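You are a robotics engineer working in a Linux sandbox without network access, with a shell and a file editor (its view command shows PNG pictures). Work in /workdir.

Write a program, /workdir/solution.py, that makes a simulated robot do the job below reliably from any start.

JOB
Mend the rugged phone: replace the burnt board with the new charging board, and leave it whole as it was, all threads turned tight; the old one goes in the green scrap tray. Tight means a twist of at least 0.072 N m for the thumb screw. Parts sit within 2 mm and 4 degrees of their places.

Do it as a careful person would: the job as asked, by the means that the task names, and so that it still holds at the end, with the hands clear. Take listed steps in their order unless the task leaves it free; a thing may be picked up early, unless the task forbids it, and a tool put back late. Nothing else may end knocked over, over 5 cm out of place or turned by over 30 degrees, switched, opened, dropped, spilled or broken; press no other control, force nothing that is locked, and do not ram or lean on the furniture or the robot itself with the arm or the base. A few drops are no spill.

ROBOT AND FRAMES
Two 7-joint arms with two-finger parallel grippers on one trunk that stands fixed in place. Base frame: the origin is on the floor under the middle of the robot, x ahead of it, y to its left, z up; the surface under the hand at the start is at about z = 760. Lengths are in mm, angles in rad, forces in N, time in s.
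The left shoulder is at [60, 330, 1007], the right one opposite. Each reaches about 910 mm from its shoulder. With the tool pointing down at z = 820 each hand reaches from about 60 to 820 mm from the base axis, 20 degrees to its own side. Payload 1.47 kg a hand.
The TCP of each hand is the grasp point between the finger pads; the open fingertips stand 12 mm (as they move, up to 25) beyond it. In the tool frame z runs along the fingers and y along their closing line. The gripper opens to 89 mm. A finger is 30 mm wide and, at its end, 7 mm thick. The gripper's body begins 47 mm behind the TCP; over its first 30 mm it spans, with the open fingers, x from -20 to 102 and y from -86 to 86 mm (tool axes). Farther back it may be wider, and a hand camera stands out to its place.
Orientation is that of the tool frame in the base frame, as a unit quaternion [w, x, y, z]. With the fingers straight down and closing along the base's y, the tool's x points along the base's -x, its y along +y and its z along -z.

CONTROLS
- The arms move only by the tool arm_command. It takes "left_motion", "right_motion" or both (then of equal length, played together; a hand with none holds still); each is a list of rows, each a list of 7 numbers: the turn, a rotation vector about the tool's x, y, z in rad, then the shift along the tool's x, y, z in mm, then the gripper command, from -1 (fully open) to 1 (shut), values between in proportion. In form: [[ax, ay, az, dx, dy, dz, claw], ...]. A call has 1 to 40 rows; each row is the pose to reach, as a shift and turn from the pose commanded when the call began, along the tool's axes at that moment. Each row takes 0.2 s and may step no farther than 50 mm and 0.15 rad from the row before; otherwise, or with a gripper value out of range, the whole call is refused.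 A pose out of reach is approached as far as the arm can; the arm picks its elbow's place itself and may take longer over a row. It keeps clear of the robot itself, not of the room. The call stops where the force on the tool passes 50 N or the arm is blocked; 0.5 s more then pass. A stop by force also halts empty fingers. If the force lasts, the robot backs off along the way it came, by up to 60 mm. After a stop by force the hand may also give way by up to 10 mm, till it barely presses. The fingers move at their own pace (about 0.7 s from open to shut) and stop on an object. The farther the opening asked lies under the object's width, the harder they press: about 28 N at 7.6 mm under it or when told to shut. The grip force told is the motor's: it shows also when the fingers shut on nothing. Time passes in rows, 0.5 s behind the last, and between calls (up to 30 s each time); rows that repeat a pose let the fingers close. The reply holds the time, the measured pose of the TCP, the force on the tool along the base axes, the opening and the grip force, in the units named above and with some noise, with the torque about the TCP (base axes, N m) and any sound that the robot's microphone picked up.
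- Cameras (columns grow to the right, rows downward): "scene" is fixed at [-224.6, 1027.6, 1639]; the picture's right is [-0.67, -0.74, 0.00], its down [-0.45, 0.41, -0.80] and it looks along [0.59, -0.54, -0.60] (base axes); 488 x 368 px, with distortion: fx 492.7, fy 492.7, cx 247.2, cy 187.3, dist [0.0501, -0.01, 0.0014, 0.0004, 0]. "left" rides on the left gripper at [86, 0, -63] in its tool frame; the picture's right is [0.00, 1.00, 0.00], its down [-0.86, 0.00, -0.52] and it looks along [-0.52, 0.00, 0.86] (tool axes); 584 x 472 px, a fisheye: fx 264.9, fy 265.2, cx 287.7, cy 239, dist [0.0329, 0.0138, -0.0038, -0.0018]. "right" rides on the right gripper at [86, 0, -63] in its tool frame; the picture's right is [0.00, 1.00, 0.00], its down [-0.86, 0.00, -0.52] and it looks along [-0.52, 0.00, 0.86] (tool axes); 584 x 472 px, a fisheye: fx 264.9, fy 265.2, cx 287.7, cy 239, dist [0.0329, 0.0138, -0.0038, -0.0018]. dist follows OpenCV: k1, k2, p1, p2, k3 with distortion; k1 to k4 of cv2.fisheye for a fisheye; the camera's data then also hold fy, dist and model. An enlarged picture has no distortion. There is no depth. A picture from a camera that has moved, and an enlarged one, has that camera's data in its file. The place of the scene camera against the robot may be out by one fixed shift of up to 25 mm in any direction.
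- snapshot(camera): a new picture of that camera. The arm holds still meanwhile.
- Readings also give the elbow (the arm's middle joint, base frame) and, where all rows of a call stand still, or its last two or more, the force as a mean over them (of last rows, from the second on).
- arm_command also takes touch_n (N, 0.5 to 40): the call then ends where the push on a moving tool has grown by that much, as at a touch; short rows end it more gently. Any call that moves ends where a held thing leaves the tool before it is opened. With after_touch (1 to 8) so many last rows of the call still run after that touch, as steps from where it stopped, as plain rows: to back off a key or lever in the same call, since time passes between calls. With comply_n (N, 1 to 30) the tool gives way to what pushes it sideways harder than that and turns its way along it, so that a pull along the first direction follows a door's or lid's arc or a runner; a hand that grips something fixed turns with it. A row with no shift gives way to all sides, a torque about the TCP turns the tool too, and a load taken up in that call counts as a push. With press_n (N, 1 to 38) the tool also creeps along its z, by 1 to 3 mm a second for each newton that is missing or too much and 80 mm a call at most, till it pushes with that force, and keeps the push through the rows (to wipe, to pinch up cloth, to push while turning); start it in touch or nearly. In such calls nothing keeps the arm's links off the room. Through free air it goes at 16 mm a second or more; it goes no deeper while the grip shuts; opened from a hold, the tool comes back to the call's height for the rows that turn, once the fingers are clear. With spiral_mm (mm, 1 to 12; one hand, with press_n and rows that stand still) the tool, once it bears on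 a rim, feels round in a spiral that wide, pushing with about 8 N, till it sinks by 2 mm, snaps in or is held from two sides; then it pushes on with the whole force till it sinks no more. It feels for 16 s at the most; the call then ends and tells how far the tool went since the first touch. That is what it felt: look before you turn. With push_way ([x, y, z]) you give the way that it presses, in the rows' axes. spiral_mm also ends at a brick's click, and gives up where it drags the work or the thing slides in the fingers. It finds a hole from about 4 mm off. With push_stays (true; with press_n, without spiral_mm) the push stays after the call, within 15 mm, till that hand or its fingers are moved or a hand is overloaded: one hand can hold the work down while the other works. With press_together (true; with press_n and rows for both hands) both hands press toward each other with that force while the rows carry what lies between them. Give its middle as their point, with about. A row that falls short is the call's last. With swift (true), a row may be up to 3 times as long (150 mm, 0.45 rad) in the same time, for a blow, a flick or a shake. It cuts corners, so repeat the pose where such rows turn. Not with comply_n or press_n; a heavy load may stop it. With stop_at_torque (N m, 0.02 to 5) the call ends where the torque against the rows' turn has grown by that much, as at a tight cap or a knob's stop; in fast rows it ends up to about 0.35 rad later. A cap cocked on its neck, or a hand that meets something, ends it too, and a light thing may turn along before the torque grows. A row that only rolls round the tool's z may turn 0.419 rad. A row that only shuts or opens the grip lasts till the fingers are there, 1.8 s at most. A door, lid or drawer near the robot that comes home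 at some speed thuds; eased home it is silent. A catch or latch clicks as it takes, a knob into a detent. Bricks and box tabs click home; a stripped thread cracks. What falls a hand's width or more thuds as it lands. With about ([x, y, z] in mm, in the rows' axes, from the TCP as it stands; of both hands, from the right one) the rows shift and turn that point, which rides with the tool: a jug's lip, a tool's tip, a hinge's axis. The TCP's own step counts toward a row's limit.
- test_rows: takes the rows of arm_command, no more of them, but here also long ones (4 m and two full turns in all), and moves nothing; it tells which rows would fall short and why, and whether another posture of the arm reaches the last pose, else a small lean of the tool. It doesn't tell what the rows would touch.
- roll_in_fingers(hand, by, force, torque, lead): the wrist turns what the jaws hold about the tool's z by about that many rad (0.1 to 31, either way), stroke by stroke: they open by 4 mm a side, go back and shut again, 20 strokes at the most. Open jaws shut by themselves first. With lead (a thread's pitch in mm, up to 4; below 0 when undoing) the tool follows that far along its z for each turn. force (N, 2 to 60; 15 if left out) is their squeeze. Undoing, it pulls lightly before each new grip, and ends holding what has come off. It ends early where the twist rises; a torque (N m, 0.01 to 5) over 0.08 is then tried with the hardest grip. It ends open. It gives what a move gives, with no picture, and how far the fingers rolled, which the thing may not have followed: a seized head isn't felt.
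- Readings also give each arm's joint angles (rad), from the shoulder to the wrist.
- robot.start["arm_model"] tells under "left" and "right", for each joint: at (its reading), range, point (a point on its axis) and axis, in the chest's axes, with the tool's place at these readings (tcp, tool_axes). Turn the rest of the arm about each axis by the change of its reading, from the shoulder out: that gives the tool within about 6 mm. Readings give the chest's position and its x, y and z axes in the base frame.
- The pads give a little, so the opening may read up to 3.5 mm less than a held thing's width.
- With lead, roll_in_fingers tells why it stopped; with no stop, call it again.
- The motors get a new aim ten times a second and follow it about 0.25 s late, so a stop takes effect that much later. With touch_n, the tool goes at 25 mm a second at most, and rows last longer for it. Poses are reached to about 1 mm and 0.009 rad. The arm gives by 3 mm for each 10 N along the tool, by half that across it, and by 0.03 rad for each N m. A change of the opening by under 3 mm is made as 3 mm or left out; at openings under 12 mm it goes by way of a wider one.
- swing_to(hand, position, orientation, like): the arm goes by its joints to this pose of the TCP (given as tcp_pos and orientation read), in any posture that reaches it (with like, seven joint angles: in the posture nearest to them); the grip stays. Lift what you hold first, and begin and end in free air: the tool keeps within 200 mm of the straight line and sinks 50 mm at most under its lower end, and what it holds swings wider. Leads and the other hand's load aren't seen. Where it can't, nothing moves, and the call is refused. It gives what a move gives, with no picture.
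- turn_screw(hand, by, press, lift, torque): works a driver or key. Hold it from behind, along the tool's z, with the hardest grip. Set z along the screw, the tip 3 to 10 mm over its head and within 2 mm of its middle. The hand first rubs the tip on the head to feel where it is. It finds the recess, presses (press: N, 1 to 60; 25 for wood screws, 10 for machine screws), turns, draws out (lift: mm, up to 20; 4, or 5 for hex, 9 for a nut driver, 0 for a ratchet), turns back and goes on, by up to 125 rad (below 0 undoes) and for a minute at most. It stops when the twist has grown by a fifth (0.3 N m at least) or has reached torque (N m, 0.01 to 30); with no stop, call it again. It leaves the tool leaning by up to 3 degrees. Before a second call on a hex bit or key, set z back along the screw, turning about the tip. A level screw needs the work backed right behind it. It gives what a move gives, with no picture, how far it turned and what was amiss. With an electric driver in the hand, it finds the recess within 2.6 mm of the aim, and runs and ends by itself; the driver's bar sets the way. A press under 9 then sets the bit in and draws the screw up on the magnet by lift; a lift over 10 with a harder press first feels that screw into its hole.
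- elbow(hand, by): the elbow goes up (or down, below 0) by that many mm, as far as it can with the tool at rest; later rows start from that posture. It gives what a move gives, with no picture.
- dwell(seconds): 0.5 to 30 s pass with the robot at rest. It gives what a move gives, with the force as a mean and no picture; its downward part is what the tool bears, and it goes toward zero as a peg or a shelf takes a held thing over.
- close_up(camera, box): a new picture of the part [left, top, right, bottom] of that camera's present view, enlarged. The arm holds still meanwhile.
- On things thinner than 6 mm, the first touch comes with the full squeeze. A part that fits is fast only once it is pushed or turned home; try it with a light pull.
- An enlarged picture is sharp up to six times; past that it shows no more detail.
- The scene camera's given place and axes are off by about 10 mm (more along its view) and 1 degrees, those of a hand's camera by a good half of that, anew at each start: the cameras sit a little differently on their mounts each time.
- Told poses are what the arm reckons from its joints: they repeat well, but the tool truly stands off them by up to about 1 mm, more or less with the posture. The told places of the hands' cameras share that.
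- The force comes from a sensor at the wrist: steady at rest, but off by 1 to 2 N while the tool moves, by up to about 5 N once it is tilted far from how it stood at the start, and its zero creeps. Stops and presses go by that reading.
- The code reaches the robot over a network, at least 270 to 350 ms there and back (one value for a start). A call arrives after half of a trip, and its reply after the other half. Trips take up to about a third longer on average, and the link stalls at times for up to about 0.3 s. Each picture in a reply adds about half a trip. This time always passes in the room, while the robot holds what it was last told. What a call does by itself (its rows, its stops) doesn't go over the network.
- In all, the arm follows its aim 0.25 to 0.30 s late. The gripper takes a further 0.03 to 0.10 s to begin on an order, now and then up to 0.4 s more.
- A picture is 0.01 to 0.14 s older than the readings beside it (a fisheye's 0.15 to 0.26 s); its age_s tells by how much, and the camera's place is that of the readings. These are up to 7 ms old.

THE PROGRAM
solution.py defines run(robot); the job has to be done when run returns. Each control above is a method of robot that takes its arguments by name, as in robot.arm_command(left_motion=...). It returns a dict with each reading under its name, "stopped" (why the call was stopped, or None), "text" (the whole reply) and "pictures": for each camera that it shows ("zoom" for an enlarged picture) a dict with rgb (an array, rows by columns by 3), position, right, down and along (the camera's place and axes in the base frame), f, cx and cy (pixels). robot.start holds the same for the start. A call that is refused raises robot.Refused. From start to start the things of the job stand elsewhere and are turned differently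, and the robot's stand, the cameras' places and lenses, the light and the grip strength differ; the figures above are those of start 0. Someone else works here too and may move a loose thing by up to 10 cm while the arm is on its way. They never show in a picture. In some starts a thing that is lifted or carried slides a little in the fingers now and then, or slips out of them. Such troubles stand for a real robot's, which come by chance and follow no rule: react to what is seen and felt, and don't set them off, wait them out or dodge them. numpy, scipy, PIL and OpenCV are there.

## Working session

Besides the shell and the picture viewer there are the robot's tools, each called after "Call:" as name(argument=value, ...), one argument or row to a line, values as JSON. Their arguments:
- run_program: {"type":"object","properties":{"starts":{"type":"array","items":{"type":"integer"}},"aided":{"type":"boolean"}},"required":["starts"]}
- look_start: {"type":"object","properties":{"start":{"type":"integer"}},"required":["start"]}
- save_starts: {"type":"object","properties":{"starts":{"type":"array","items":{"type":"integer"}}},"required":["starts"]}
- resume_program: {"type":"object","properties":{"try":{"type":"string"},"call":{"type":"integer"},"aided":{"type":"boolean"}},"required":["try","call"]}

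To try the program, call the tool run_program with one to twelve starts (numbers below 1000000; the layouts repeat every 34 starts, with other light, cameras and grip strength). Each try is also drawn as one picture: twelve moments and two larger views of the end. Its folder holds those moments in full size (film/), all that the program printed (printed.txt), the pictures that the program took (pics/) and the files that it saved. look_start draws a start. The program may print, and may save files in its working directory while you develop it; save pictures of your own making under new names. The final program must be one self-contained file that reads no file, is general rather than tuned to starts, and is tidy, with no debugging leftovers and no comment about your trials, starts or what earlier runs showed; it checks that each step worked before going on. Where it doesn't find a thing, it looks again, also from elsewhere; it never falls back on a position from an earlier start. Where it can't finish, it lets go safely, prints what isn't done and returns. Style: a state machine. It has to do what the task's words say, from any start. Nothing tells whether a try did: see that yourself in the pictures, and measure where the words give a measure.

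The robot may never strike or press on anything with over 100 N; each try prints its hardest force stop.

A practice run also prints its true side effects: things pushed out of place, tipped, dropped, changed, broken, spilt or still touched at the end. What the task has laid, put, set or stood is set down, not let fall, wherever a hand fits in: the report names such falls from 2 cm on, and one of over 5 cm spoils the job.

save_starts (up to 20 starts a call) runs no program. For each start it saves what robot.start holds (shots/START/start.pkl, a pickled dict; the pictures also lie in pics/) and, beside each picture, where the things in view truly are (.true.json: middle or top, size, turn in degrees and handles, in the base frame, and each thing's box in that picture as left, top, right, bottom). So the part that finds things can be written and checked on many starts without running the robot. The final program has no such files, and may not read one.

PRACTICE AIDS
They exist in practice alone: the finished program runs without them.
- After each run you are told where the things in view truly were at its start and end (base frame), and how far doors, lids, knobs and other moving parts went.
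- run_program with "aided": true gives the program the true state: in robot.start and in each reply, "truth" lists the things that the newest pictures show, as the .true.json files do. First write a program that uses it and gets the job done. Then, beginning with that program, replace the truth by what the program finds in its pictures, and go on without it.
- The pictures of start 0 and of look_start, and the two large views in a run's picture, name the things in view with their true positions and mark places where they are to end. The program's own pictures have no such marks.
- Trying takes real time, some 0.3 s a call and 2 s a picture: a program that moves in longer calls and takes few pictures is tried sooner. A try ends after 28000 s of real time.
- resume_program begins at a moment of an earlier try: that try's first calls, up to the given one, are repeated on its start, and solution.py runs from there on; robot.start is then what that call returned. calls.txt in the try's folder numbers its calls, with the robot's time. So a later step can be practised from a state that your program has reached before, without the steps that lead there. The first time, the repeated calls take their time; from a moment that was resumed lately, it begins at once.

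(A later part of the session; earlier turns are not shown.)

View /workdir/v/b.png

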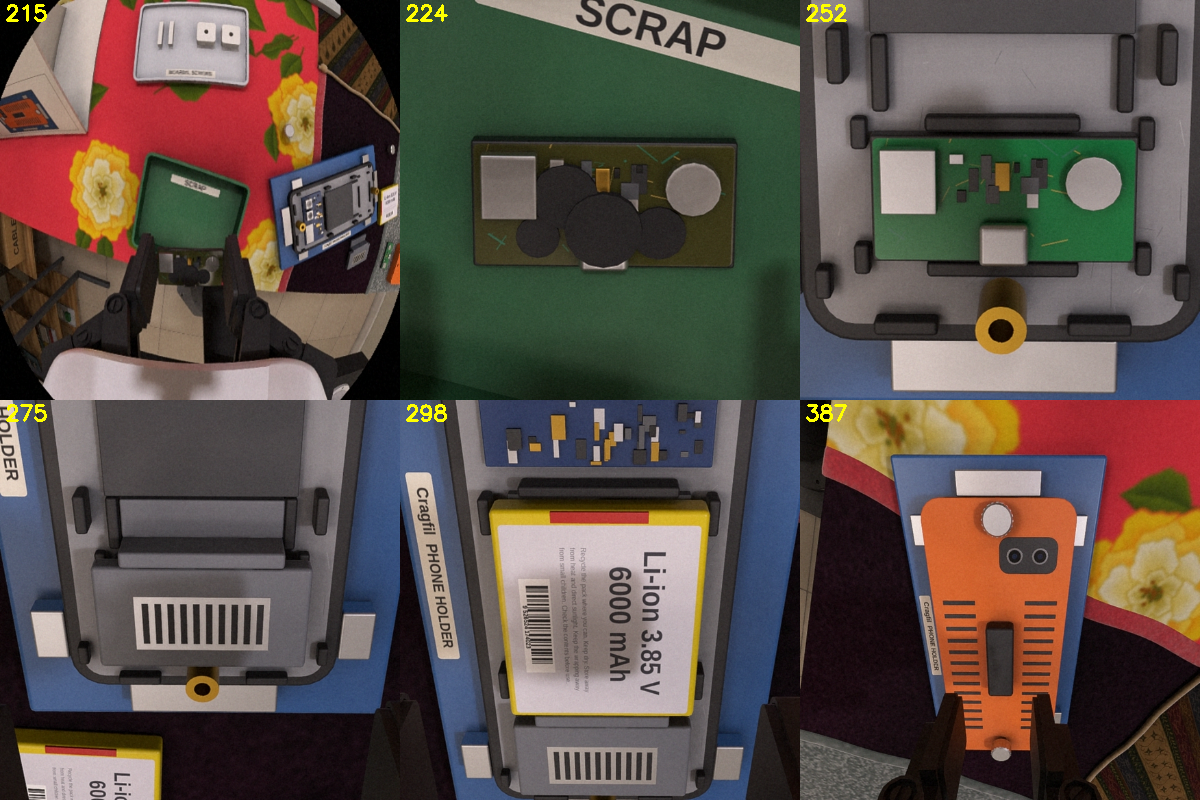

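Call:
run_program(
  starts=[177,178,179,180,181,182,183,184,185,186,187],
  aided=false,
)

```text
start 177: the program ran to its end; ended at 799 s after 360 calls; force stops 0; side effects: none; picture: runs/046_start177/film.png
truly, at the start (base frame, mm): phone holder middle [674.0, -201.0, 769.0], turned -104.0 degrees; rugged phone middle [674.0, -201.0, 783.0], turned -104.0 degrees; charging board middle [855.0, 142.0, 774.0], turned -83.0 degrees; back shell middle [674.0, -201.0, 794.0], turned -104.0 degrees; thumb screw middle [693.0, -127.0, 797.0], turned -104.0 degrees; thumb screw middle [655.0, -276.0, 797.0], turned -104.0 degrees; green scrap tray top [699.0, 82.0, 764.0], turned -112.0 degrees; red cloth middle [759.0, -468.0, 786.0], its own corners [[768.0, -389.0, 762.0], [780.0, -472.0, 775.0], [709.0, -537.0, 760.0], [689.0, -571.0, 812.0]], 22% lying open; scrap tray middle [699.0, 82.0, 772.0], turned -112.0 degrees; screw dish middle [865.0, -325.0, 767.0], turned -90.0 degrees
truly, at the end (base frame, mm): phone holder middle [674.0, -201.0, 769.0], turned -104.0 degrees; rugged phone middle [673.0, -201.0, 783.0], turned -104.0 degrees; charging board middle [660.0, -255.0, 784.0], turned -104.0 degrees; back shell middle [673.0, -201.0, 794.0], turned -104.0 degrees; thumb screw middle [692.0, -126.0, 797.0], turned 124.0 degrees; thumb screw middle [654.0, -275.0, 797.0], turned 131.0 degrees; burnt board middle [704.0, 77.0, 767.0], turned 180.0 degrees; green scrap tray top [699.0, 82.0, 764.0], turned -112.0 degrees
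truly, parts that move: charger switch turns from -12 (shut) to 12 (open) degrees: -12 at the start, -12 to -12 on the way, -12 at the end; warming plate switch turns from -12 (shut) to 12 (open) degrees: -12 at the start, -12 to -12 on the way, -12 at the end; temperature dial turns from 0 (shut) to 120 (open) degrees: 0 at the start, 0 to 0 on the way, 0 at the end; tweezer leg turns from 0 (shut) to 3 (open) degrees: -0 at the start, -0 to -0 on the way, -0 at the end; wallet flap turns from 178 (shut) to 0 (open) degrees: 0 at the start, 0 to 0 on the way, 0 at the end; battery clip turns from 0 (shut) to 100 (open) degrees: -0 at the start, -0 to -0 on the way, -0 at the end
The phone is mended.

start 178: the program ran to its end; ended at 780 s after 361 calls; force stops 0; side effects: none; picture: runs/046_start178/film.png
truly, at the start (base frame, mm): phone holder middle [616.0, -263.0, 769.0], turned -89.0 degrees; rugged phone middle [616.0, -263.0, 783.0], turned -89.0 degrees; charging board middle [735.0, 133.0, 774.0], turned -75.0 degrees; back shell middle [616.0, -263.0, 794.0], turned -89.0 degrees; thumb screw middle [614.0, -186.0, 797.0], turned -89.0 degrees; thumb screw middle [618.0, -340.0, 797.0], turned -89.0 degrees; green scrap tray top [551.0, 108.0, 764.0], turned -88.0 degrees; scrap tray middle [551.0, 108.0, 772.0], turned -88.0 degrees; spare part tray middle [739.0, 98.0, 767.0], turned -75.0 degrees
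truly, at the end (base frame, mm): phone holder middle [616.0, -263.0, 769.0], turned -89.0 degrees; rugged phone middle [616.0, -263.0, 783.0], turned -89.0 degrees; charging board middle [617.0, -319.0, 784.0], turned -88.0 degrees; back shell middle [615.0, -263.0, 794.0], turned -89.0 degrees; thumb screw middle [614.0, -186.0, 797.0], turned 161.0 degrees; thumb screw middle [617.0, -340.0, 797.0], turned 179.0 degrees; burnt board middle [546.0, 108.0, 767.0], turned -160.0 degrees; green scrap tray top [551.0, 108.0, 764.0], turned -88.0 degrees; rugged phone leaflet middle [683.0, 457.0, 893.0], turned -105.0 degrees; red cloth middle [659.0, -468.0, 786.0], its own corners [[667.0, -390.0, 762.0], [680.0, -473.0, 775.0], [609.0, -537.0, 760.0], [589.0, -571.0, 812.0]], 22% lying open
truly, parts that move: charger switch turns from -12 (shut) to 12 (open) degrees: -12 at the start, -12 to -12 on the way, -12 at the end; warming plate switch turns from -12 (shut) to 12 (open) degrees: -12 at the start, -12 to -12 on the way, -12 at the end; temperature dial turns from 0 (shut) to 120 (open) degrees: 0 at the start, 0 to 0 on the way, 0 at the end; battery clip turns from 0 (shut) to 100 (open) degrees: -0 at the start, -0 to -0 on the way, -0 at the end; wallet flap turns from 178 (shut) to 0 (open) degrees: 0 at the start, 0 to 0 on the way, 0 at the end; tweezer leg turns from 0 (shut) to 3 (open) degrees: -0 at the start, -0 to -0 on the way, -0 at the end
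The phone is mended.

start 179: the program ran to its end; ended at 814 s after 363 calls; force stops 0; side effects: none; picture: runs/046_start179/film.png
truly, at the start (base frame, mm): phone holder middle [521.0, -103.0, 769.0], turned -69.0 degrees; rugged phone middle [521.0, -103.0, 783.0], turned -69.0 degrees; charging board middle [731.0, 262.0, 774.0], turned -93.0 degrees; back shell middle [521.0, -103.0, 794.0], turned -69.0 degrees; thumb screw middle [494.0, -31.0, 797.0], turned -69.0 degrees; thumb screw middle [548.0, -175.0, 797.0], turned -69.0 degrees; green scrap tray top [566.0, 217.0, 764.0], turned 86.0 degrees; scrap tray middle [566.0, 217.0, 772.0], turned 86.0 degrees; red cloth middle [609.0, -368.0, 786.0], its own corners [[618.0, -289.0, 762.0], [630.0, -373.0, 775.0], [559.0, -437.0, 760.0], [539.0, -471.0, 812.0]], 22% lying open; screw dish middle [715.0, -225.0, 767.0], turned -90.0 degrees; spare part tray middle [723.0, 228.0, 767.0], turned -93.0 degrees
truly, at the end (base frame, mm): phone holder middle [521.0, -103.0, 769.0], turned -69.0 degrees; rugged phone middle [521.0, -103.0, 783.0], turned -69.0 degrees; charging board middle [541.0, -155.0, 784.0], turned -69.0 degrees; back shell middle [521.0, -103.0, 794.0], turned -69.0 degrees; thumb screw middle [494.0, -31.0, 797.0], turned -173.0 degrees; thumb screw middle [549.0, -175.0, 797.0], turned -136.0 degrees; green scrap tray top [566.0, 217.0, 764.0], turned 86.0 degrees; red cloth middle [609.0, -368.0, 786.0], its own corners [[618.0, -289.0, 762.0], [630.0, -373.0, 775.0], [559.0, -437.0, 760.0], [539.0, -471.0, 812.0]], 22% lying open; rugged phone leaflet middle [620.0, 568.0, 893.0], turned -77.0 degrees; scrap tray middle [566.0, 217.0, 772.0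], turned 86.0 degrees
truly, parts that move: charger switch turns from -12 (shut) to 12 (open) degrees: -12 at the start, -12 to -12 on the way, -12 at the end; battery clip turns from 0 (shut) to 100 (open) degrees: -0 at the start, -0 to -0 on the way, -0 at the end; warming plate switch turns from -12 (shut) to 12 (open) degrees: -12 at the start, -12 to -12 on the way, -12 at the end; temperature dial turns from 0 (shut) to 120 (open) degrees: 0 at the start, 0 to 0 on the way, 0 at the end; tweezer leg turns from 0 (shut) to 3 (open) degrees: -0 at the start, -0 to -0 on the way, -0 at the end; wallet flap turns from 178 (shut) to 0 (open) degrees: 0 at the start, 0 to 0 on the way, 0 at the end
The phone is mended.

start 180: the program ran to its end; ended at 781 s after 361 calls; force stops 0; side effects: none; picture: runs/046_start180/film.png
truly, at the start (base frame, mm): phone holder middle [609.0, -161.0, 769.0], turned -124.0 degrees; rugged phone middle [609.0, -161.0, 783.0], turned -124.0 degrees; charging board middle [739.0, 104.0, 774.0], turned -93.0 degrees; back shell middle [609.0, -161.0, 794.0], turned -124.0 degrees; thumb screw middle [652.0, -97.0, 797.0], turned -124.0 degrees; thumb screw middle [566.0, -225.0, 797.0], turned -124.0 degrees; green scrap tray top [543.0, 42.0, 764.0], turned -90.0 degrees; scrap tray middle [543.0, 42.0, 772.0], turned -90.0 degrees; spare part tray middle [732.0, 69.0, 767.0], turned -93.0 degrees; rugged phone leaflet middle [696.0, 422.0, 893.0], turned -98.0 degrees
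truly, at the end (base frame, mm): phone holder middle [609.0, -161.0, 769.0], turned -124.0 degrees; rugged phone middle [609.0, -161.0, 783.0], turned -124.0 degrees; charging board middle [579.0, -207.0, 784.0], turned -124.0 degrees; back shell middle [609.0, -161.0, 794.0], turned -124.0 degrees; thumb screw middle [652.0, -97.0, 797.0], turned 56.0 degrees; thumb screw middle [567.0, -225.0, 797.0], turned 117.0 degrees; burnt board middle [541.0, 39.0, 767.0], turned -160.0 degrees; green scrap tray top [543.0, 42.0, 764.0], turned -90.0 degrees; rugged phone leaflet middle [696.0, 422.0, 893.0], turned -98.0 degrees; red cloth middle [659.0, -518.0, 786.0], its own corners [[668.0, -439.0, 762.0], [680.0, -523.0, 775.0], [609.0, -587.0, 760.0], [589.0, -621.0, 812.0]], 22% lying open
truly, parts that move: charger switch turns from -12 (shut) to 12 (open) degrees: -12 at the start, -12 to -12 on the way, -12 at the end; temperature dial turns from 0 (shut) to 120 (open) degrees: 0 at the start, 0 to 0 on the way, 0 at the end; warming plate switch turns from -12 (shut) to 12 (open) degrees: -12 at the start, -12 to -12 on the way, -12 at the end; battery clip turns from 0 (shut) to 100 (open) degrees: -0 at the start, -0 to -0 on the way, -0 at the end; wallet flap turns from 178 (shut) to 0 (open) degrees: 0 at the start, 0 to 0 on the way, 0 at the end; tweezer leg turns from 0 (shut) to 3 (open) degrees: -0 at the start, -0 to -0 on the way, -0 at the end
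The phone is mended.

start 181: the program ran to its end; ended at 1029 s after 452 calls; force stops 0; side effects: none; picture: runs/046_start181/film.png
truly, at the start (base frame, mm): phone holder middle [702.0, -93.0, 769.0], turned -52.0 degrees; rugged phone middle [702.0, -93.0, 783.0], turned -52.0 degrees; charging board middle [871.0, 185.0, 774.0], turned -89.0 degrees; back shell middle [702.0, -93.0, 794.0], turned -52.0 degrees; thumb screw middle [654.0, -32.0, 797.0], turned -52.0 degrees; thumb screw middle [749.0, -153.0, 797.0], turned -52.0 degrees; green scrap tray top [680.0, 139.0, 764.0], turned -89.0 degrees; scrap tray middle [680.0, 139.0, 772.0], turned -89.0 degrees
truly, at the end (base frame, mm): phone holder middle [701.0, -93.0, 769.0], turned -52.0 degrees; rugged phone middle [701.0, -93.0, 783.0], turned -52.0 degrees; charging board middle [736.0, -137.0, 784.0], turned -52.0 degrees; back shell middle [701.0, -93.0, 794.0], turned -52.0 degrees; thumb screw middle [653.0, -32.0, 797.0], turned -45.0 degrees; thumb screw middle [749.0, -153.0, 797.0], turned -75.0 degrees; burnt board middle [677.0, 138.0, 767.0], turned 20.0 degrees; green scrap tray top [680.0, 139.0, 764.0], turned -89.0 degrees
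truly, parts that move: charger switch turns from -12 (shut) to 12 (open) degrees: -12 at the start, -12 to -12 on the way, -12 at the end; warming plate switch turns from -12 (shut) to 12 (open) degrees: -12 at the start, -12 to -12 on the way, -12 at the end; temperature dial turns from 0 (shut) to 120 (open) degrees: 0 at the start, 0 to 0 on the way, 0 at the end; tweezer leg turns from 0 (shut) to 3 (open) degrees: -0 at the start, -0 to -0 on the way, -0 at the end; wallet flap turns from 178 (shut) to 0 (open) degrees: 0 at the start, 0 to 0 on the way, 0 at the end; battery clip turns from 0 (shut) to 100 (open) degrees: -0 at the start, -0 to -0 on the way, -0 at the end
While starting the thumb screws: the fingers missed the upper thumb screw
The phone is mended.

start 182: the program ran to its end; ended at 886 s after 401 calls; force stops 0; side effects: none; picture: runs/046_start182/film.png
truly, at the start (base frame, mm): phone holder middle [633.0, -202.0, 769.0], turned -75.0 degrees; rugged phone middle [633.0, -202.0, 783.0], turned -75.0 degrees; charging board middle [789.0, 140.0, 774.0], turned -93.0 degrees; back shell middle [633.0, -202.0, 794.0], turned -75.0 degrees; thumb screw middle [613.0, -127.0, 797.0], turned -75.0 degrees; thumb screw middle [654.0, -276.0, 797.0], turned -75.0 degrees; green scrap tray top [631.0, 68.0, 764.0], turned 164.0 degrees; scrap tray middle [631.0, 68.0, 772.0], turned 164.0 degrees; red cloth middle [709.0, -468.0, 786.0], its own corners [[718.0, -389.0, 762.0], [730.0, -473.0, 775.0], [659.0, -537.0, 760.0], [639.0, -571.0, 812.0]], 22% lying open; spare part tray middle [781.0, 105.0, 767.0], turned -93.0 degrees
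truly, at the end (base frame, mm): phone holder middle [633.0, -202.0, 769.0], turned -75.0 degrees; rugged phone middle [633.0, -202.0, 783.0], turned -75.0 degrees; charging board middle [648.0, -256.0, 784.0], turned -75.0 degrees; back shell middle [633.0, -202.0, 794.0], turned -75.0 degrees; thumb screw middle [613.0, -128.0, 797.0], turned 165.0 degrees; thumb screw middle [653.0, -276.0, 797.0], turned 173.0 degrees; burnt board middle [627.0, 60.0, 767.0], turned -120.0 degrees; green scrap tray top [631.0, 68.0, 764.0], turned 164.0 degrees
truly, parts that move: charger switch turns from -12 (shut) to 12 (open) degrees: -12 at the start, -12 to -12 on the way, -12 at the end; warming plate switch turns from -12 (shut) to 12 (open) degrees: -12 at the start, -12 to -12 on the way, -12 at the end; temperature dial turns from 0 (shut) to 120 (open) degrees: 0 at the start, 0 to 0 on the way, 0 at the end; battery clip turns from 0 (shut) to 100 (open) degrees: -0 at the start, -0 to -0 on the way, -0 at the end; tweezer leg turns from 0 (shut) to 3 (open) degrees: -0 at the start, -0 to -0 on the way, -0 at the end; wallet flap turns from 178 (shut) to 0 (open) degrees: 0 at the start, 0 to 0 on the way, 0 at the end
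While fitting the back shell: the back shell slipped out of the fingers
The phone is mended.

start 183: the program ran to its end; ended at 812 s after 366 calls; force stops 0; side effects: none; picture: runs/046_start183/film.png
truly, at the start (base frame, mm): phone holder middle [600.0, -155.0, 769.0], turned -68.0 degrees; rugged phone middle [600.0, -155.0, 783.0], turned -68.0 degrees; charging board middle [784.0, 130.0, 774.0], turned -91.0 degrees; back shell middle [600.0, -155.0, 794.0], turned -68.0 degrees; thumb screw middle [571.0, -84.0, 797.0], turned -68.0 degrees; thumb screw middle [630.0, -226.0, 797.0], turned -68.0 degrees; green scrap tray top [564.0, 81.0, 764.0], turned -72.0 degrees; scrap tray middle [564.0, 81.0, 772.0], turned -72.0 degrees; rugged phone leaflet middle [666.0, 427.0, 893.0], turned -84.0 degrees; spare part tray middle [777.0, 95.0, 767.0], turned -91.0 degrees
truly, at the end (base frame, mm): phone holder middle [600.0, -155.0, 769.0], turned -68.0 degrees; rugged phone middle [600.0, -155.0, 783.0], turned -67.0 degrees; charging board middle [622.0, -206.0, 784.0], turned -67.0 degrees; back shell middle [600.0, -154.0, 794.0], turned -67.0 degrees; thumb screw middle [570.0, -84.0, 797.0], turned -179.0 degrees; thumb screw middle [630.0, -226.0, 797.0], turned -155.0 degrees; burnt board middle [557.0, 78.0, 767.0], turned -150.0 degrees; green scrap tray top [564.0, 81.0, 764.0], turned -72.0 degrees; rugged phone leaflet middle [666.0, 427.0, 893.0], turned -84.0 degrees; red cloth middle [659.0, -518.0, 786.0], its own corners [[667.0, -441.0, 762.0], [680.0, -523.0, 775.0], [609.0, -587.0, 760.0], [587.0, -620.0, 813.0]], 22% lying open
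truly, parts that move: charger switch turns from -12 (shut) to 12 (open) degrees: -12 at the start, -12 to -12 on the way, -12 at the end; temperature dial turns from 0 (shut) to 120 (open) degrees: 0 at the start, 0 to 0 on the way, 0 at the end; warming plate switch turns from -12 (shut) to 12 (open) degrees: -12 at the start, -12 to -12 on the way, -12 at the end; battery clip turns from 0 (shut) to 100 (open) degrees: -0 at the start, -0 to -0 on the way, -0 at the end; wallet flap turns from 178 (shut) to 0 (open) degrees: 0 at the start, 0 to 0 on the way, 0 at the end; tweezer leg turns from 0 (shut) to 3 (open) degrees: -0 at the start, -0 to -0 on the way, -0 at the end
The phone is mended.

start 184: the program ran to its end; ended at 807 s after 378 calls; force stops 0; side effects: none; picture: runs/046_start184/film.png
truly, at the start (base frame, mm): phone holder middle [611.0, -159.0, 769.0], turned -88.0 degrees; rugged phone middle [611.0, -159.0, 783.0], turned -88.0 degrees; charging board middle [768.0, 119.0, 774.0], turned -87.0 degrees; back shell middle [611.0, -159.0, 794.0], turned -88.0 degrees; thumb screw middle [608.0, -82.0, 797.0], turned -88.0 degrees; thumb screw middle [615.0, -236.0, 797.0], turned -88.0 degrees; green scrap tray top [606.0, 134.0, 764.0], turned -95.0 degrees; red cloth middle [659.0, -468.0, 786.0], its own corners [[668.0, -389.0, 762.0], [680.0, -473.0, 775.0], [609.0, -537.0, 760.0], [589.0, -571.0, 812.0]], 22% lying open; screw dish middle [765.0, -325.0, 767.0], turned -90.0 degrees; scrap tray middle [606.0, 134.0, 772.0], turned -95.0 degrees
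truly, at the end (base frame, mm): phone holder middle [611.0, -159.0, 769.0], turned -88.0 degrees; rugged phone middle [611.0, -159.0, 783.0], turned -87.0 degrees; charging board middle [614.0, -215.0, 784.0], turned -87.0 degrees; back shell middle [611.0, -160.0, 794.0], turned -87.0 degrees; thumb screw middle [608.0, -82.0, 797.0], turned 145.0 degrees; thumb screw middle [614.0, -236.0, 797.0], turned 170.0 degrees; burnt board middle [603.0, 133.0, 767.0], turned -170.0 degrees; green scrap tray top [606.0, 134.0, 764.0], turned -95.0 degrees; rugged phone leaflet middle [656.0, 446.0, 893.0], turned -92.0 degrees; red cloth middle [659.0, -468.0, 786.0], its own corners [[667.0, -390.0, 762.0], [680.0, -473.0, 775.0], [609.0, -537.0, 760.0], [588.0, -571.0, 812.0]], 22% lying open
truly, parts that move: charger switch turns from -12 (shut) to 12 (open) degrees: -12 at the start, -12 to -12 on the way, -12 at the end; warming plate switch turns from -12 (shut) to 12 (open) degrees: -12 at the start, -12 to -12 on the way, -12 at the end; temperature dial turns from 0 (shut) to 120 (open) degrees: 0 at the start, 0 to 0 on the way, 0 at the end; battery clip turns from 0 (shut) to 100 (open) degrees: -0 at the start, -0 to -0 on the way, -0 at the end; wallet flap turns from 178 (shut) to 0 (open) degrees: 0 at the start, 0 to 0 on the way, 0 at the end; tweezer leg turns from 0 (shut) to 3 (open) degrees: -0 at the start, -0 to -0 on the way, -0 at the end
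The phone is mended.

start 185: the program ran to its end; ended at 836 s after 363 calls; force stops 0; side effects: none; picture: runs/046_start185/film.png
truly, at the start (base frame, mm): phone holder middle [717.0, -121.0, 769.0], turned -84.0 degrees; rugged phone middle [717.0, -121.0, 783.0], turned -84.0 degrees; charging board middle [879.0, 201.0, 774.0], turned -87.0 degrees; back shell middle [717.0, -121.0, 794.0], turned -84.0 degrees; thumb screw middle [710.0, -45.0, 797.0], turned -84.0 degrees; thumb screw middle [725.0, -198.0, 797.0], turned -84.0 degrees; green scrap tray top [645.0, 151.0, 764.0], turned -77.0 degrees; scrap tray middle [645.0, 151.0, 772.0], turned -77.0 degrees
truly, at the end (base frame, mm): phone holder middle [717.0, -121.0, 769.0], turned -84.0 degrees; rugged phone middle [717.0, -121.0, 783.0], turned -84.0 degrees; charging board middle [723.0, -177.0, 784.0], turned -84.0 degrees; back shell middle [717.0, -121.0, 794.0], turned -84.0 degrees; thumb screw middle [710.0, -45.0, 797.0], turned -148.0 degrees; thumb screw middle [725.0, -198.0, 797.0], turned -175.0 degrees; burnt board middle [642.0, 150.0, 767.0], turned -150.0 degrees; green scrap tray top [645.0, 151.0, 764.0], turned -77.0 degrees
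truly, parts that move: charger switch turns from -12 (shut) to 12 (open) degrees: -12 at the start, -12 to -12 on the way, -12 at the end; temperature dial turns from 0 (shut) to 120 (open) degrees: 0 at the start, 0 to 0 on the way, 0 at the end; warming plate switch turns from -12 (shut) to 12 (open) degrees: -12 at the start, -12 to -12 on the way, -12 at the end; wallet flap turns from 178 (shut) to 0 (open) degrees: 0 at the start, 0 to 0 on the way, 0 at the end; tweezer leg turns from 0 (shut) to 3 (open) degrees: -0 at the start, -0 to -0 on the way, -0 at the end; battery clip turns from 0 (shut) to 100 (open) degrees: -0 at the start, -0 to -0 on the way, -0 at the end
The phone is mended.

start 186: the program ran to its end; ended at 910 s after 409 calls; force stops 0; side effects: none; picture: runs/046_start186/film.png
truly, at the start (base frame, mm): phone holder middle [659.0, -143.0, 769.0], turned -47.0 degrees; rugged phone middle [659.0, -143.0, 783.0], turned -47.0 degrees; charging board middle [803.0, 119.0, 774.0], turned -71.0 degrees; back shell middle [659.0, -143.0, 794.0], turned -47.0 degrees; thumb screw middle [606.0, -87.0, 797.0], turned -47.0 degrees; thumb screw middle [711.0, -199.0, 797.0], turned -47.0 degrees; green scrap tray top [618.0, 60.0, 764.0], turned 21.0 degrees; scrap tray middle [618.0, 60.0, 772.0], turned 21.0 degrees
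truly, at the end (base frame, mm): phone holder middle [659.0, -143.0, 769.0], turned -47.0 degrees; rugged phone middle [659.0, -143.0, 783.0], turned -46.0 degrees; charging board middle [697.0, -183.0, 784.0], turned -46.0 degrees; back shell middle [659.0, -143.0, 794.0], turned -47.0 degrees; thumb screw middle [606.0, -87.0, 797.0], turned -136.0 degrees; thumb screw middle [712.0, -199.0, 797.0], turned -115.0 degrees; burnt board middle [612.0, 63.0, 767.0], turned 90.0 degrees; green scrap tray top [618.0, 60.0, 764.0], turned 21.0 degrees; rugged phone leaflet middle [695.0, 449.0, 893.0], turned -101.0 degrees
truly, parts that move: charger switch turns from -12 (shut) to 12 (open) degrees: -12 at the start, -12 to -12 on the way, -12 at the end; warming plate switch turns from -12 (shut) to 12 (open) degrees: -12 at the start, -12 to -12 on the way, -12 at the end; temperature dial turns from 0 (shut) to 120 (open) degrees: 0 at the start, 0 to 0 on the way, 0 at the end; battery clip turns from 0 (shut) to 100 (open) degrees: -0 at the start, -0 to -0 on the way, -0 at the end; wallet flap turns from 178 (shut) to 0 (open) degrees: 0 at the start, 0 to 0 on the way, 0 at the end
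While taking out the battery: the battery slipped out of the fingers
While taking out the battery: there is no level footing for the battery
While taking out the battery: there is no level footing for the battery
While taking out the battery: there is no level footing for the battery
While taking out the battery: there is no level footing for the battery
The phone is mended.

start 187: the program ran to its end; ended at 833 s after 358 calls; force stops 0; side effects: none; picture: runs/046_start187/film.png
truly, at the start (base frame, mm): phone holder middle [582.0, -161.0, 769.0], turned -62.0 degrees; rugged phone middle [582.0, -161.0, 783.0], turned -62.0 degrees; charging board middle [769.0, 107.0, 774.0], turned -87.0 degrees; back shell middle [582.0, -161.0, 794.0], turned -62.0 degrees; thumb screw middle [546.0, -93.0, 797.0], turned -62.0 degrees; thumb screw middle [617.0, -229.0, 797.0], turned -62.0 degrees; green scrap tray top [547.0, 86.0, 764.0], turned -81.0 degrees; scrap tray middle [547.0, 86.0, 772.0], turned -81.0 degrees
truly, at the end (base frame, mm): phone holder middle [582.0, -161.0, 769.0], turned -62.0 degrees; rugged phone middle [581.0, -161.0, 783.0], turned -62.0 degrees; charging board middle [607.0, -210.0, 784.0], turned -62.0 degrees; back shell middle [581.0, -161.0, 794.0], turned -62.0 degrees; thumb screw middle [545.0, -93.0, 797.0], turned -146.0 degrees; thumb screw middle [617.0, -229.0, 797.0], turned -140.0 degrees; burnt board middle [540.0, 84.0, 767.0], turned -160.0 degrees; green scrap tray top [547.0, 86.0, 764.0], turned -81.0 degrees; rugged phone leaflet middle [706.0, 390.0, 893.0], turned -93.0 degrees; red cloth middle [659.0, -518.0, 786.0], its own corners [[668.0, -439.0, 762.0], [680.0, -523.0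, 775.0], [609.0, -587.0, 760.0], [589.0, -621.0, 812.0]], 22% lying open
truly, parts that move: charger switch turns from -12 (shut) to 12 (open) degrees: -12 at the start, -12 to -12 on the way, -12 at the end; temperature dial turns from 0 (shut) to 120 (open) degrees: 0 at the start, 0 to 0 on the way, 0 at the end; warming plate switch turns from -12 (shut) to 12 (open) degrees: -12 at the start, -12 to -12 on the way, -12 at the end; battery clip turns from 0 (shut) to 100 (open) degrees: -0 at the start, -0 to -0 on the way, -0 at the end; tweezer leg turns from 0 (shut) to 3 (open) degrees: -0 at the start, -0 to -0 on the way, -0 at the end; wallet flap turns from 178 (shut) to 0 (open) degrees: 0 at the start, 0 to 0 on the way, 0 at the end
The phone is mended.
```

```bash
cd /workdir; python3 - <<'EOF'
import cv2,numpy as np,glob,os
F=sorted(glob.glob('runs/046_start186/pics/*.png'))
F=[f for f in F if 160<int(os.path.basename(f)[:3])<245]
ims=[]
for f in F[:15]:
    im=cv2.resize(cv2.imread(f),(260,260)); cv2.putText(im,os.path.basename(f)[:3],(5,20),0,.7,(0,255,255),2); ims.append(im)
ims+=[np.zeros_like(ims[0])]*(15-len(ims))
cv2.imwrite('v/b.png',np.vstack([np.hstack(ims[k:k+5]) for k in (0,5,10)]))
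EOF
```

```text
(no output)
```

View /workdir/v/b.png

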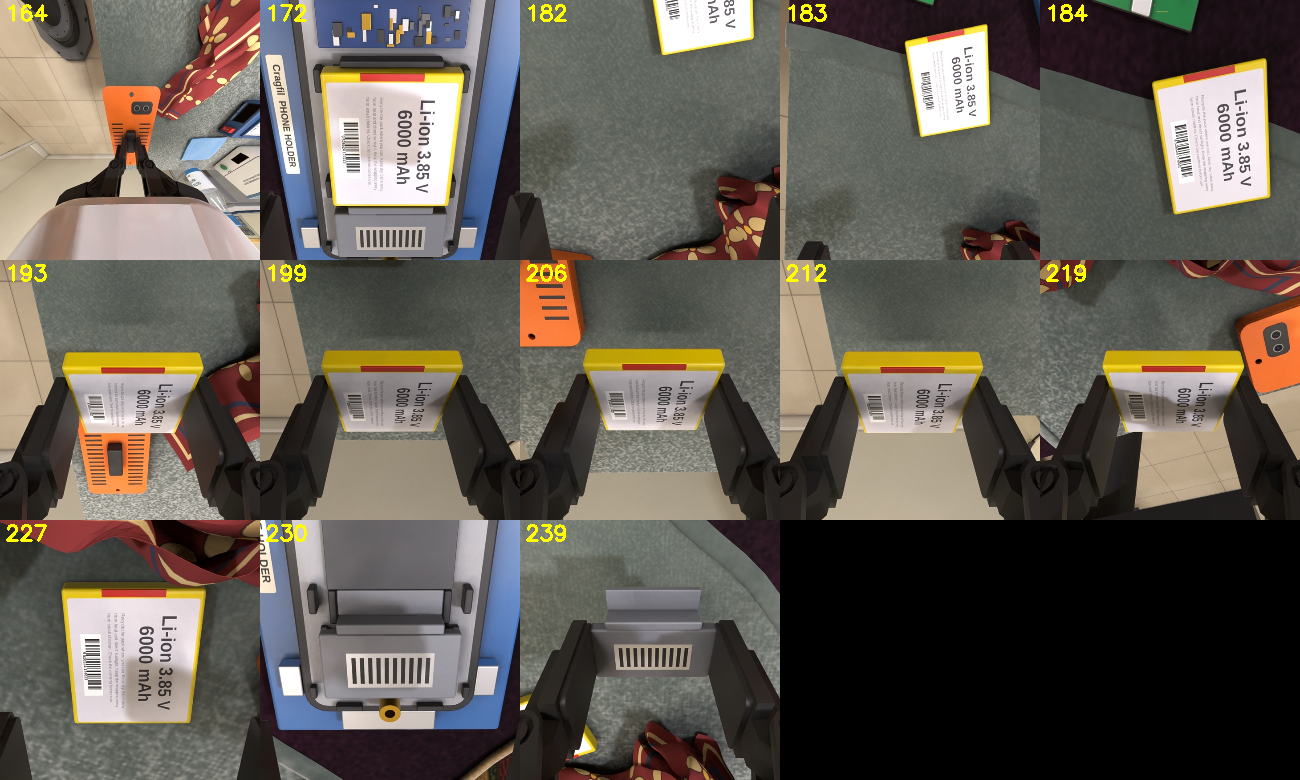

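```bash
cd /workdir; cmp solution.py solution_045.py && echo same; ls runs | tail -30; ls runs/046_start179 runs/046_start179/pics | tail -60
```

```text
same
044_start101
044_start104
044_start107
044_start110
044_start113
044_start116
045_start165
045_start166
045_start167
045_start168
045_start169
045_start170
045_start171
045_start172
045_start173
045_start174
045_start175
045_start176
046_start177
046_start178
046_start179
046_start180
046_start181
046_start182
046_start183
046_start184
046_start185
046_start186
046_start187
tmp
216_right.json
216_right.png
224_zoom.json
224_zoom.png
228_zoom.json
228_zoom.png
229_zoom.json
229_zoom.png
232_zoom.json
232_zoom.png
240_zoom.json
240_zoom.png
248_zoom.json
248_zoom.png
249_zoom.json
249_zoom.png
252_zoom.json
252_zoom.png
255_zoom.json
255_zoom.png
264_zoom.json
264_zoom.png
271_zoom.json
271_zoom.png
272_zoom.json
272_zoom.png
275_zoom.json
275_zoom.png
279_zoom.json
279_zoom.png
287_zoom.json
287_zoom.png
296_zoom.json
296_zoom.png
297_zoom.json
297_zoom.png
300_zoom.json
300_zoom.png
303_zoom.json
303_zoom.png
313_zoom.json
313_zoom.png
320_zoom.json
320_zoom.png
323_zoom.json
323_zoom.png
326_zoom.json
326_zoom.png
335_zoom.json
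335_zoom.png
345_zoom.json
345_zoom.png
348_zoom.json
348_zoom.png
357_zoom.json
357_zoom.png
367_zoom.json
367_zoom.png
390_zoom.json
390_zoom.png
```

```bash
cd /workdir; ls runs/046_start179; cat runs/046_start179/printed.txt; ls runs/046_start179/film; sed -n 1,400p runs/046_start179/calls.txt | sed -n 200,240p
```

```text
calls.txt
film
film.png
pics
printed.txt
solution.py
The phone is mended.
00_0s.png
01_38s.png
02_64s.png
03_111s.png
04_143s.png
05_198s.png
06_246s.png
07_340s.png
08_423s.png
09_599s.png
10_707s.png
11_814s.png
200 420.0 s arm_command
201 420.4 s close_up
202 423.4 s arm_command
203 425.6 s arm_command
204 426.9 s arm_command
205 428.6 s arm_command
206 430.2 s arm_command
207 431.5 s arm_command
208 431.8 s close_up
209 432.2 s close_up
210 434.1 s arm_command
211 435.5 s arm_command
212 435.9 s close_up
213 438.8 s arm_command
214 440.1 s arm_command
215 440.5 s close_up
216 442.2 s arm_command
217 444.3 s arm_command
218 445.9 s arm_command
219 447.2 s arm_command
220 449.2 s arm_command
221 452.0 s arm_command
222 453.3 s arm_command
223 453.6 s close_up
224 456.4 s arm_command
225 459.1 s arm_command
226 460.4 s arm_command
227 462.1 s arm_command
228 463.3 s arm_command
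229 464.6 s arm_command
230 464.9 s close_up
231 465.4 s close_up
232 466.9 s arm_command
233 468.2 s arm_command
234 468.6 s close_up
235 470.9 s arm_command
236 472.2 s arm_command
237 472.6 s close_up
238 474.0 s arm_command
239 476.1 s arm_command
240 477.8 s arm_command
```

```bash
cd /workdir; ls runs/046_start179/pics | grep png | tr '\n' ' '; python3 - <<'E'
from PIL import Image, ImageDraw
import glob,os
fs=sorted(glob.glob('runs/046_start179/pics/*.png'))
sel=[f for f in fs if 165<=int(os.path.basename(f)[:3])<=232]
print(sel)
W=400;H=324
n=len(sel);cols=4;rows=(n+cols-1)//cols
im=Image.new('RGB',(cols*W,rows*H))
for i,f in enumerate(sel):
    t=Image.open(f).convert('RGB');t.thumbnail((W,H))
    d=ImageDraw.Draw(t);d.text((4,4),os.path.basename(f),fill=(255,255,0))
    im.paste(t,((i%cols)*W,(i//cols)*H))
im.save('runs/tmp/m179.png')
E
```

```text
000_left.png 000_right.png 000_scene.png 008_right.png 009_zoom.png 013_right.png 014_zoom.png 018_right.png 019_zoom.png 023_right.png 024_zoom.png 028_zoom.png 032_zoom.png 039_zoom.png 043_zoom.png 053_zoom.png 066_zoom.png 100_zoom.png 108_zoom.png 111_zoom.png 142_zoom.png 150_zoom.png 153_zoom.png 162_zoom.png 170_zoom.png 179_zoom.png 186_zoom.png 195_zoom.png 203_zoom.png 212_zoom.png 213_right.png 216_right.png 224_zoom.png 228_zoom.png 229_zoom.png 232_zoom.png 240_zoom.png 248_zoom.png 249_zoom.png 252_zoom.png 255_zoom.png 264_zoom.png 271_zoom.png 272_zoom.png 275_zoom.png 279_zoom.png 287_zoom.png 296_zoom.png 297_zoom.png 300_zoom.png 303_zoom.png 313_zoom.png 320_zoom.png 323_zoom.png 326_zoom.png 335_zoom.png 345_zoom.png 348_zoom.png 357_zoom.png 367_zoom.png 390_zoom.png ['runs/046_start179/pics/170_zoom.png', 'runs/046_start179/pics/179_zoom.png', 'runs/046_start179/pics/186_zoom.png', 'runs/046_start179/pics/195_zoom.png',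 'runs/046_start179/pics/203_zoom.png', 'runs/046_start179/pics/212_zoom.png', 'runs/046_start179/pics/213_right.png', 'runs/046_start179/pics/216_right.png', 'runs/046_start179/pics/224_zoom.png', 'runs/046_start179/pics/228_zoom.png', 'runs/046_start179/pics/229_zoom.png', 'runs/046_start179/pics/232_zoom.png']
```

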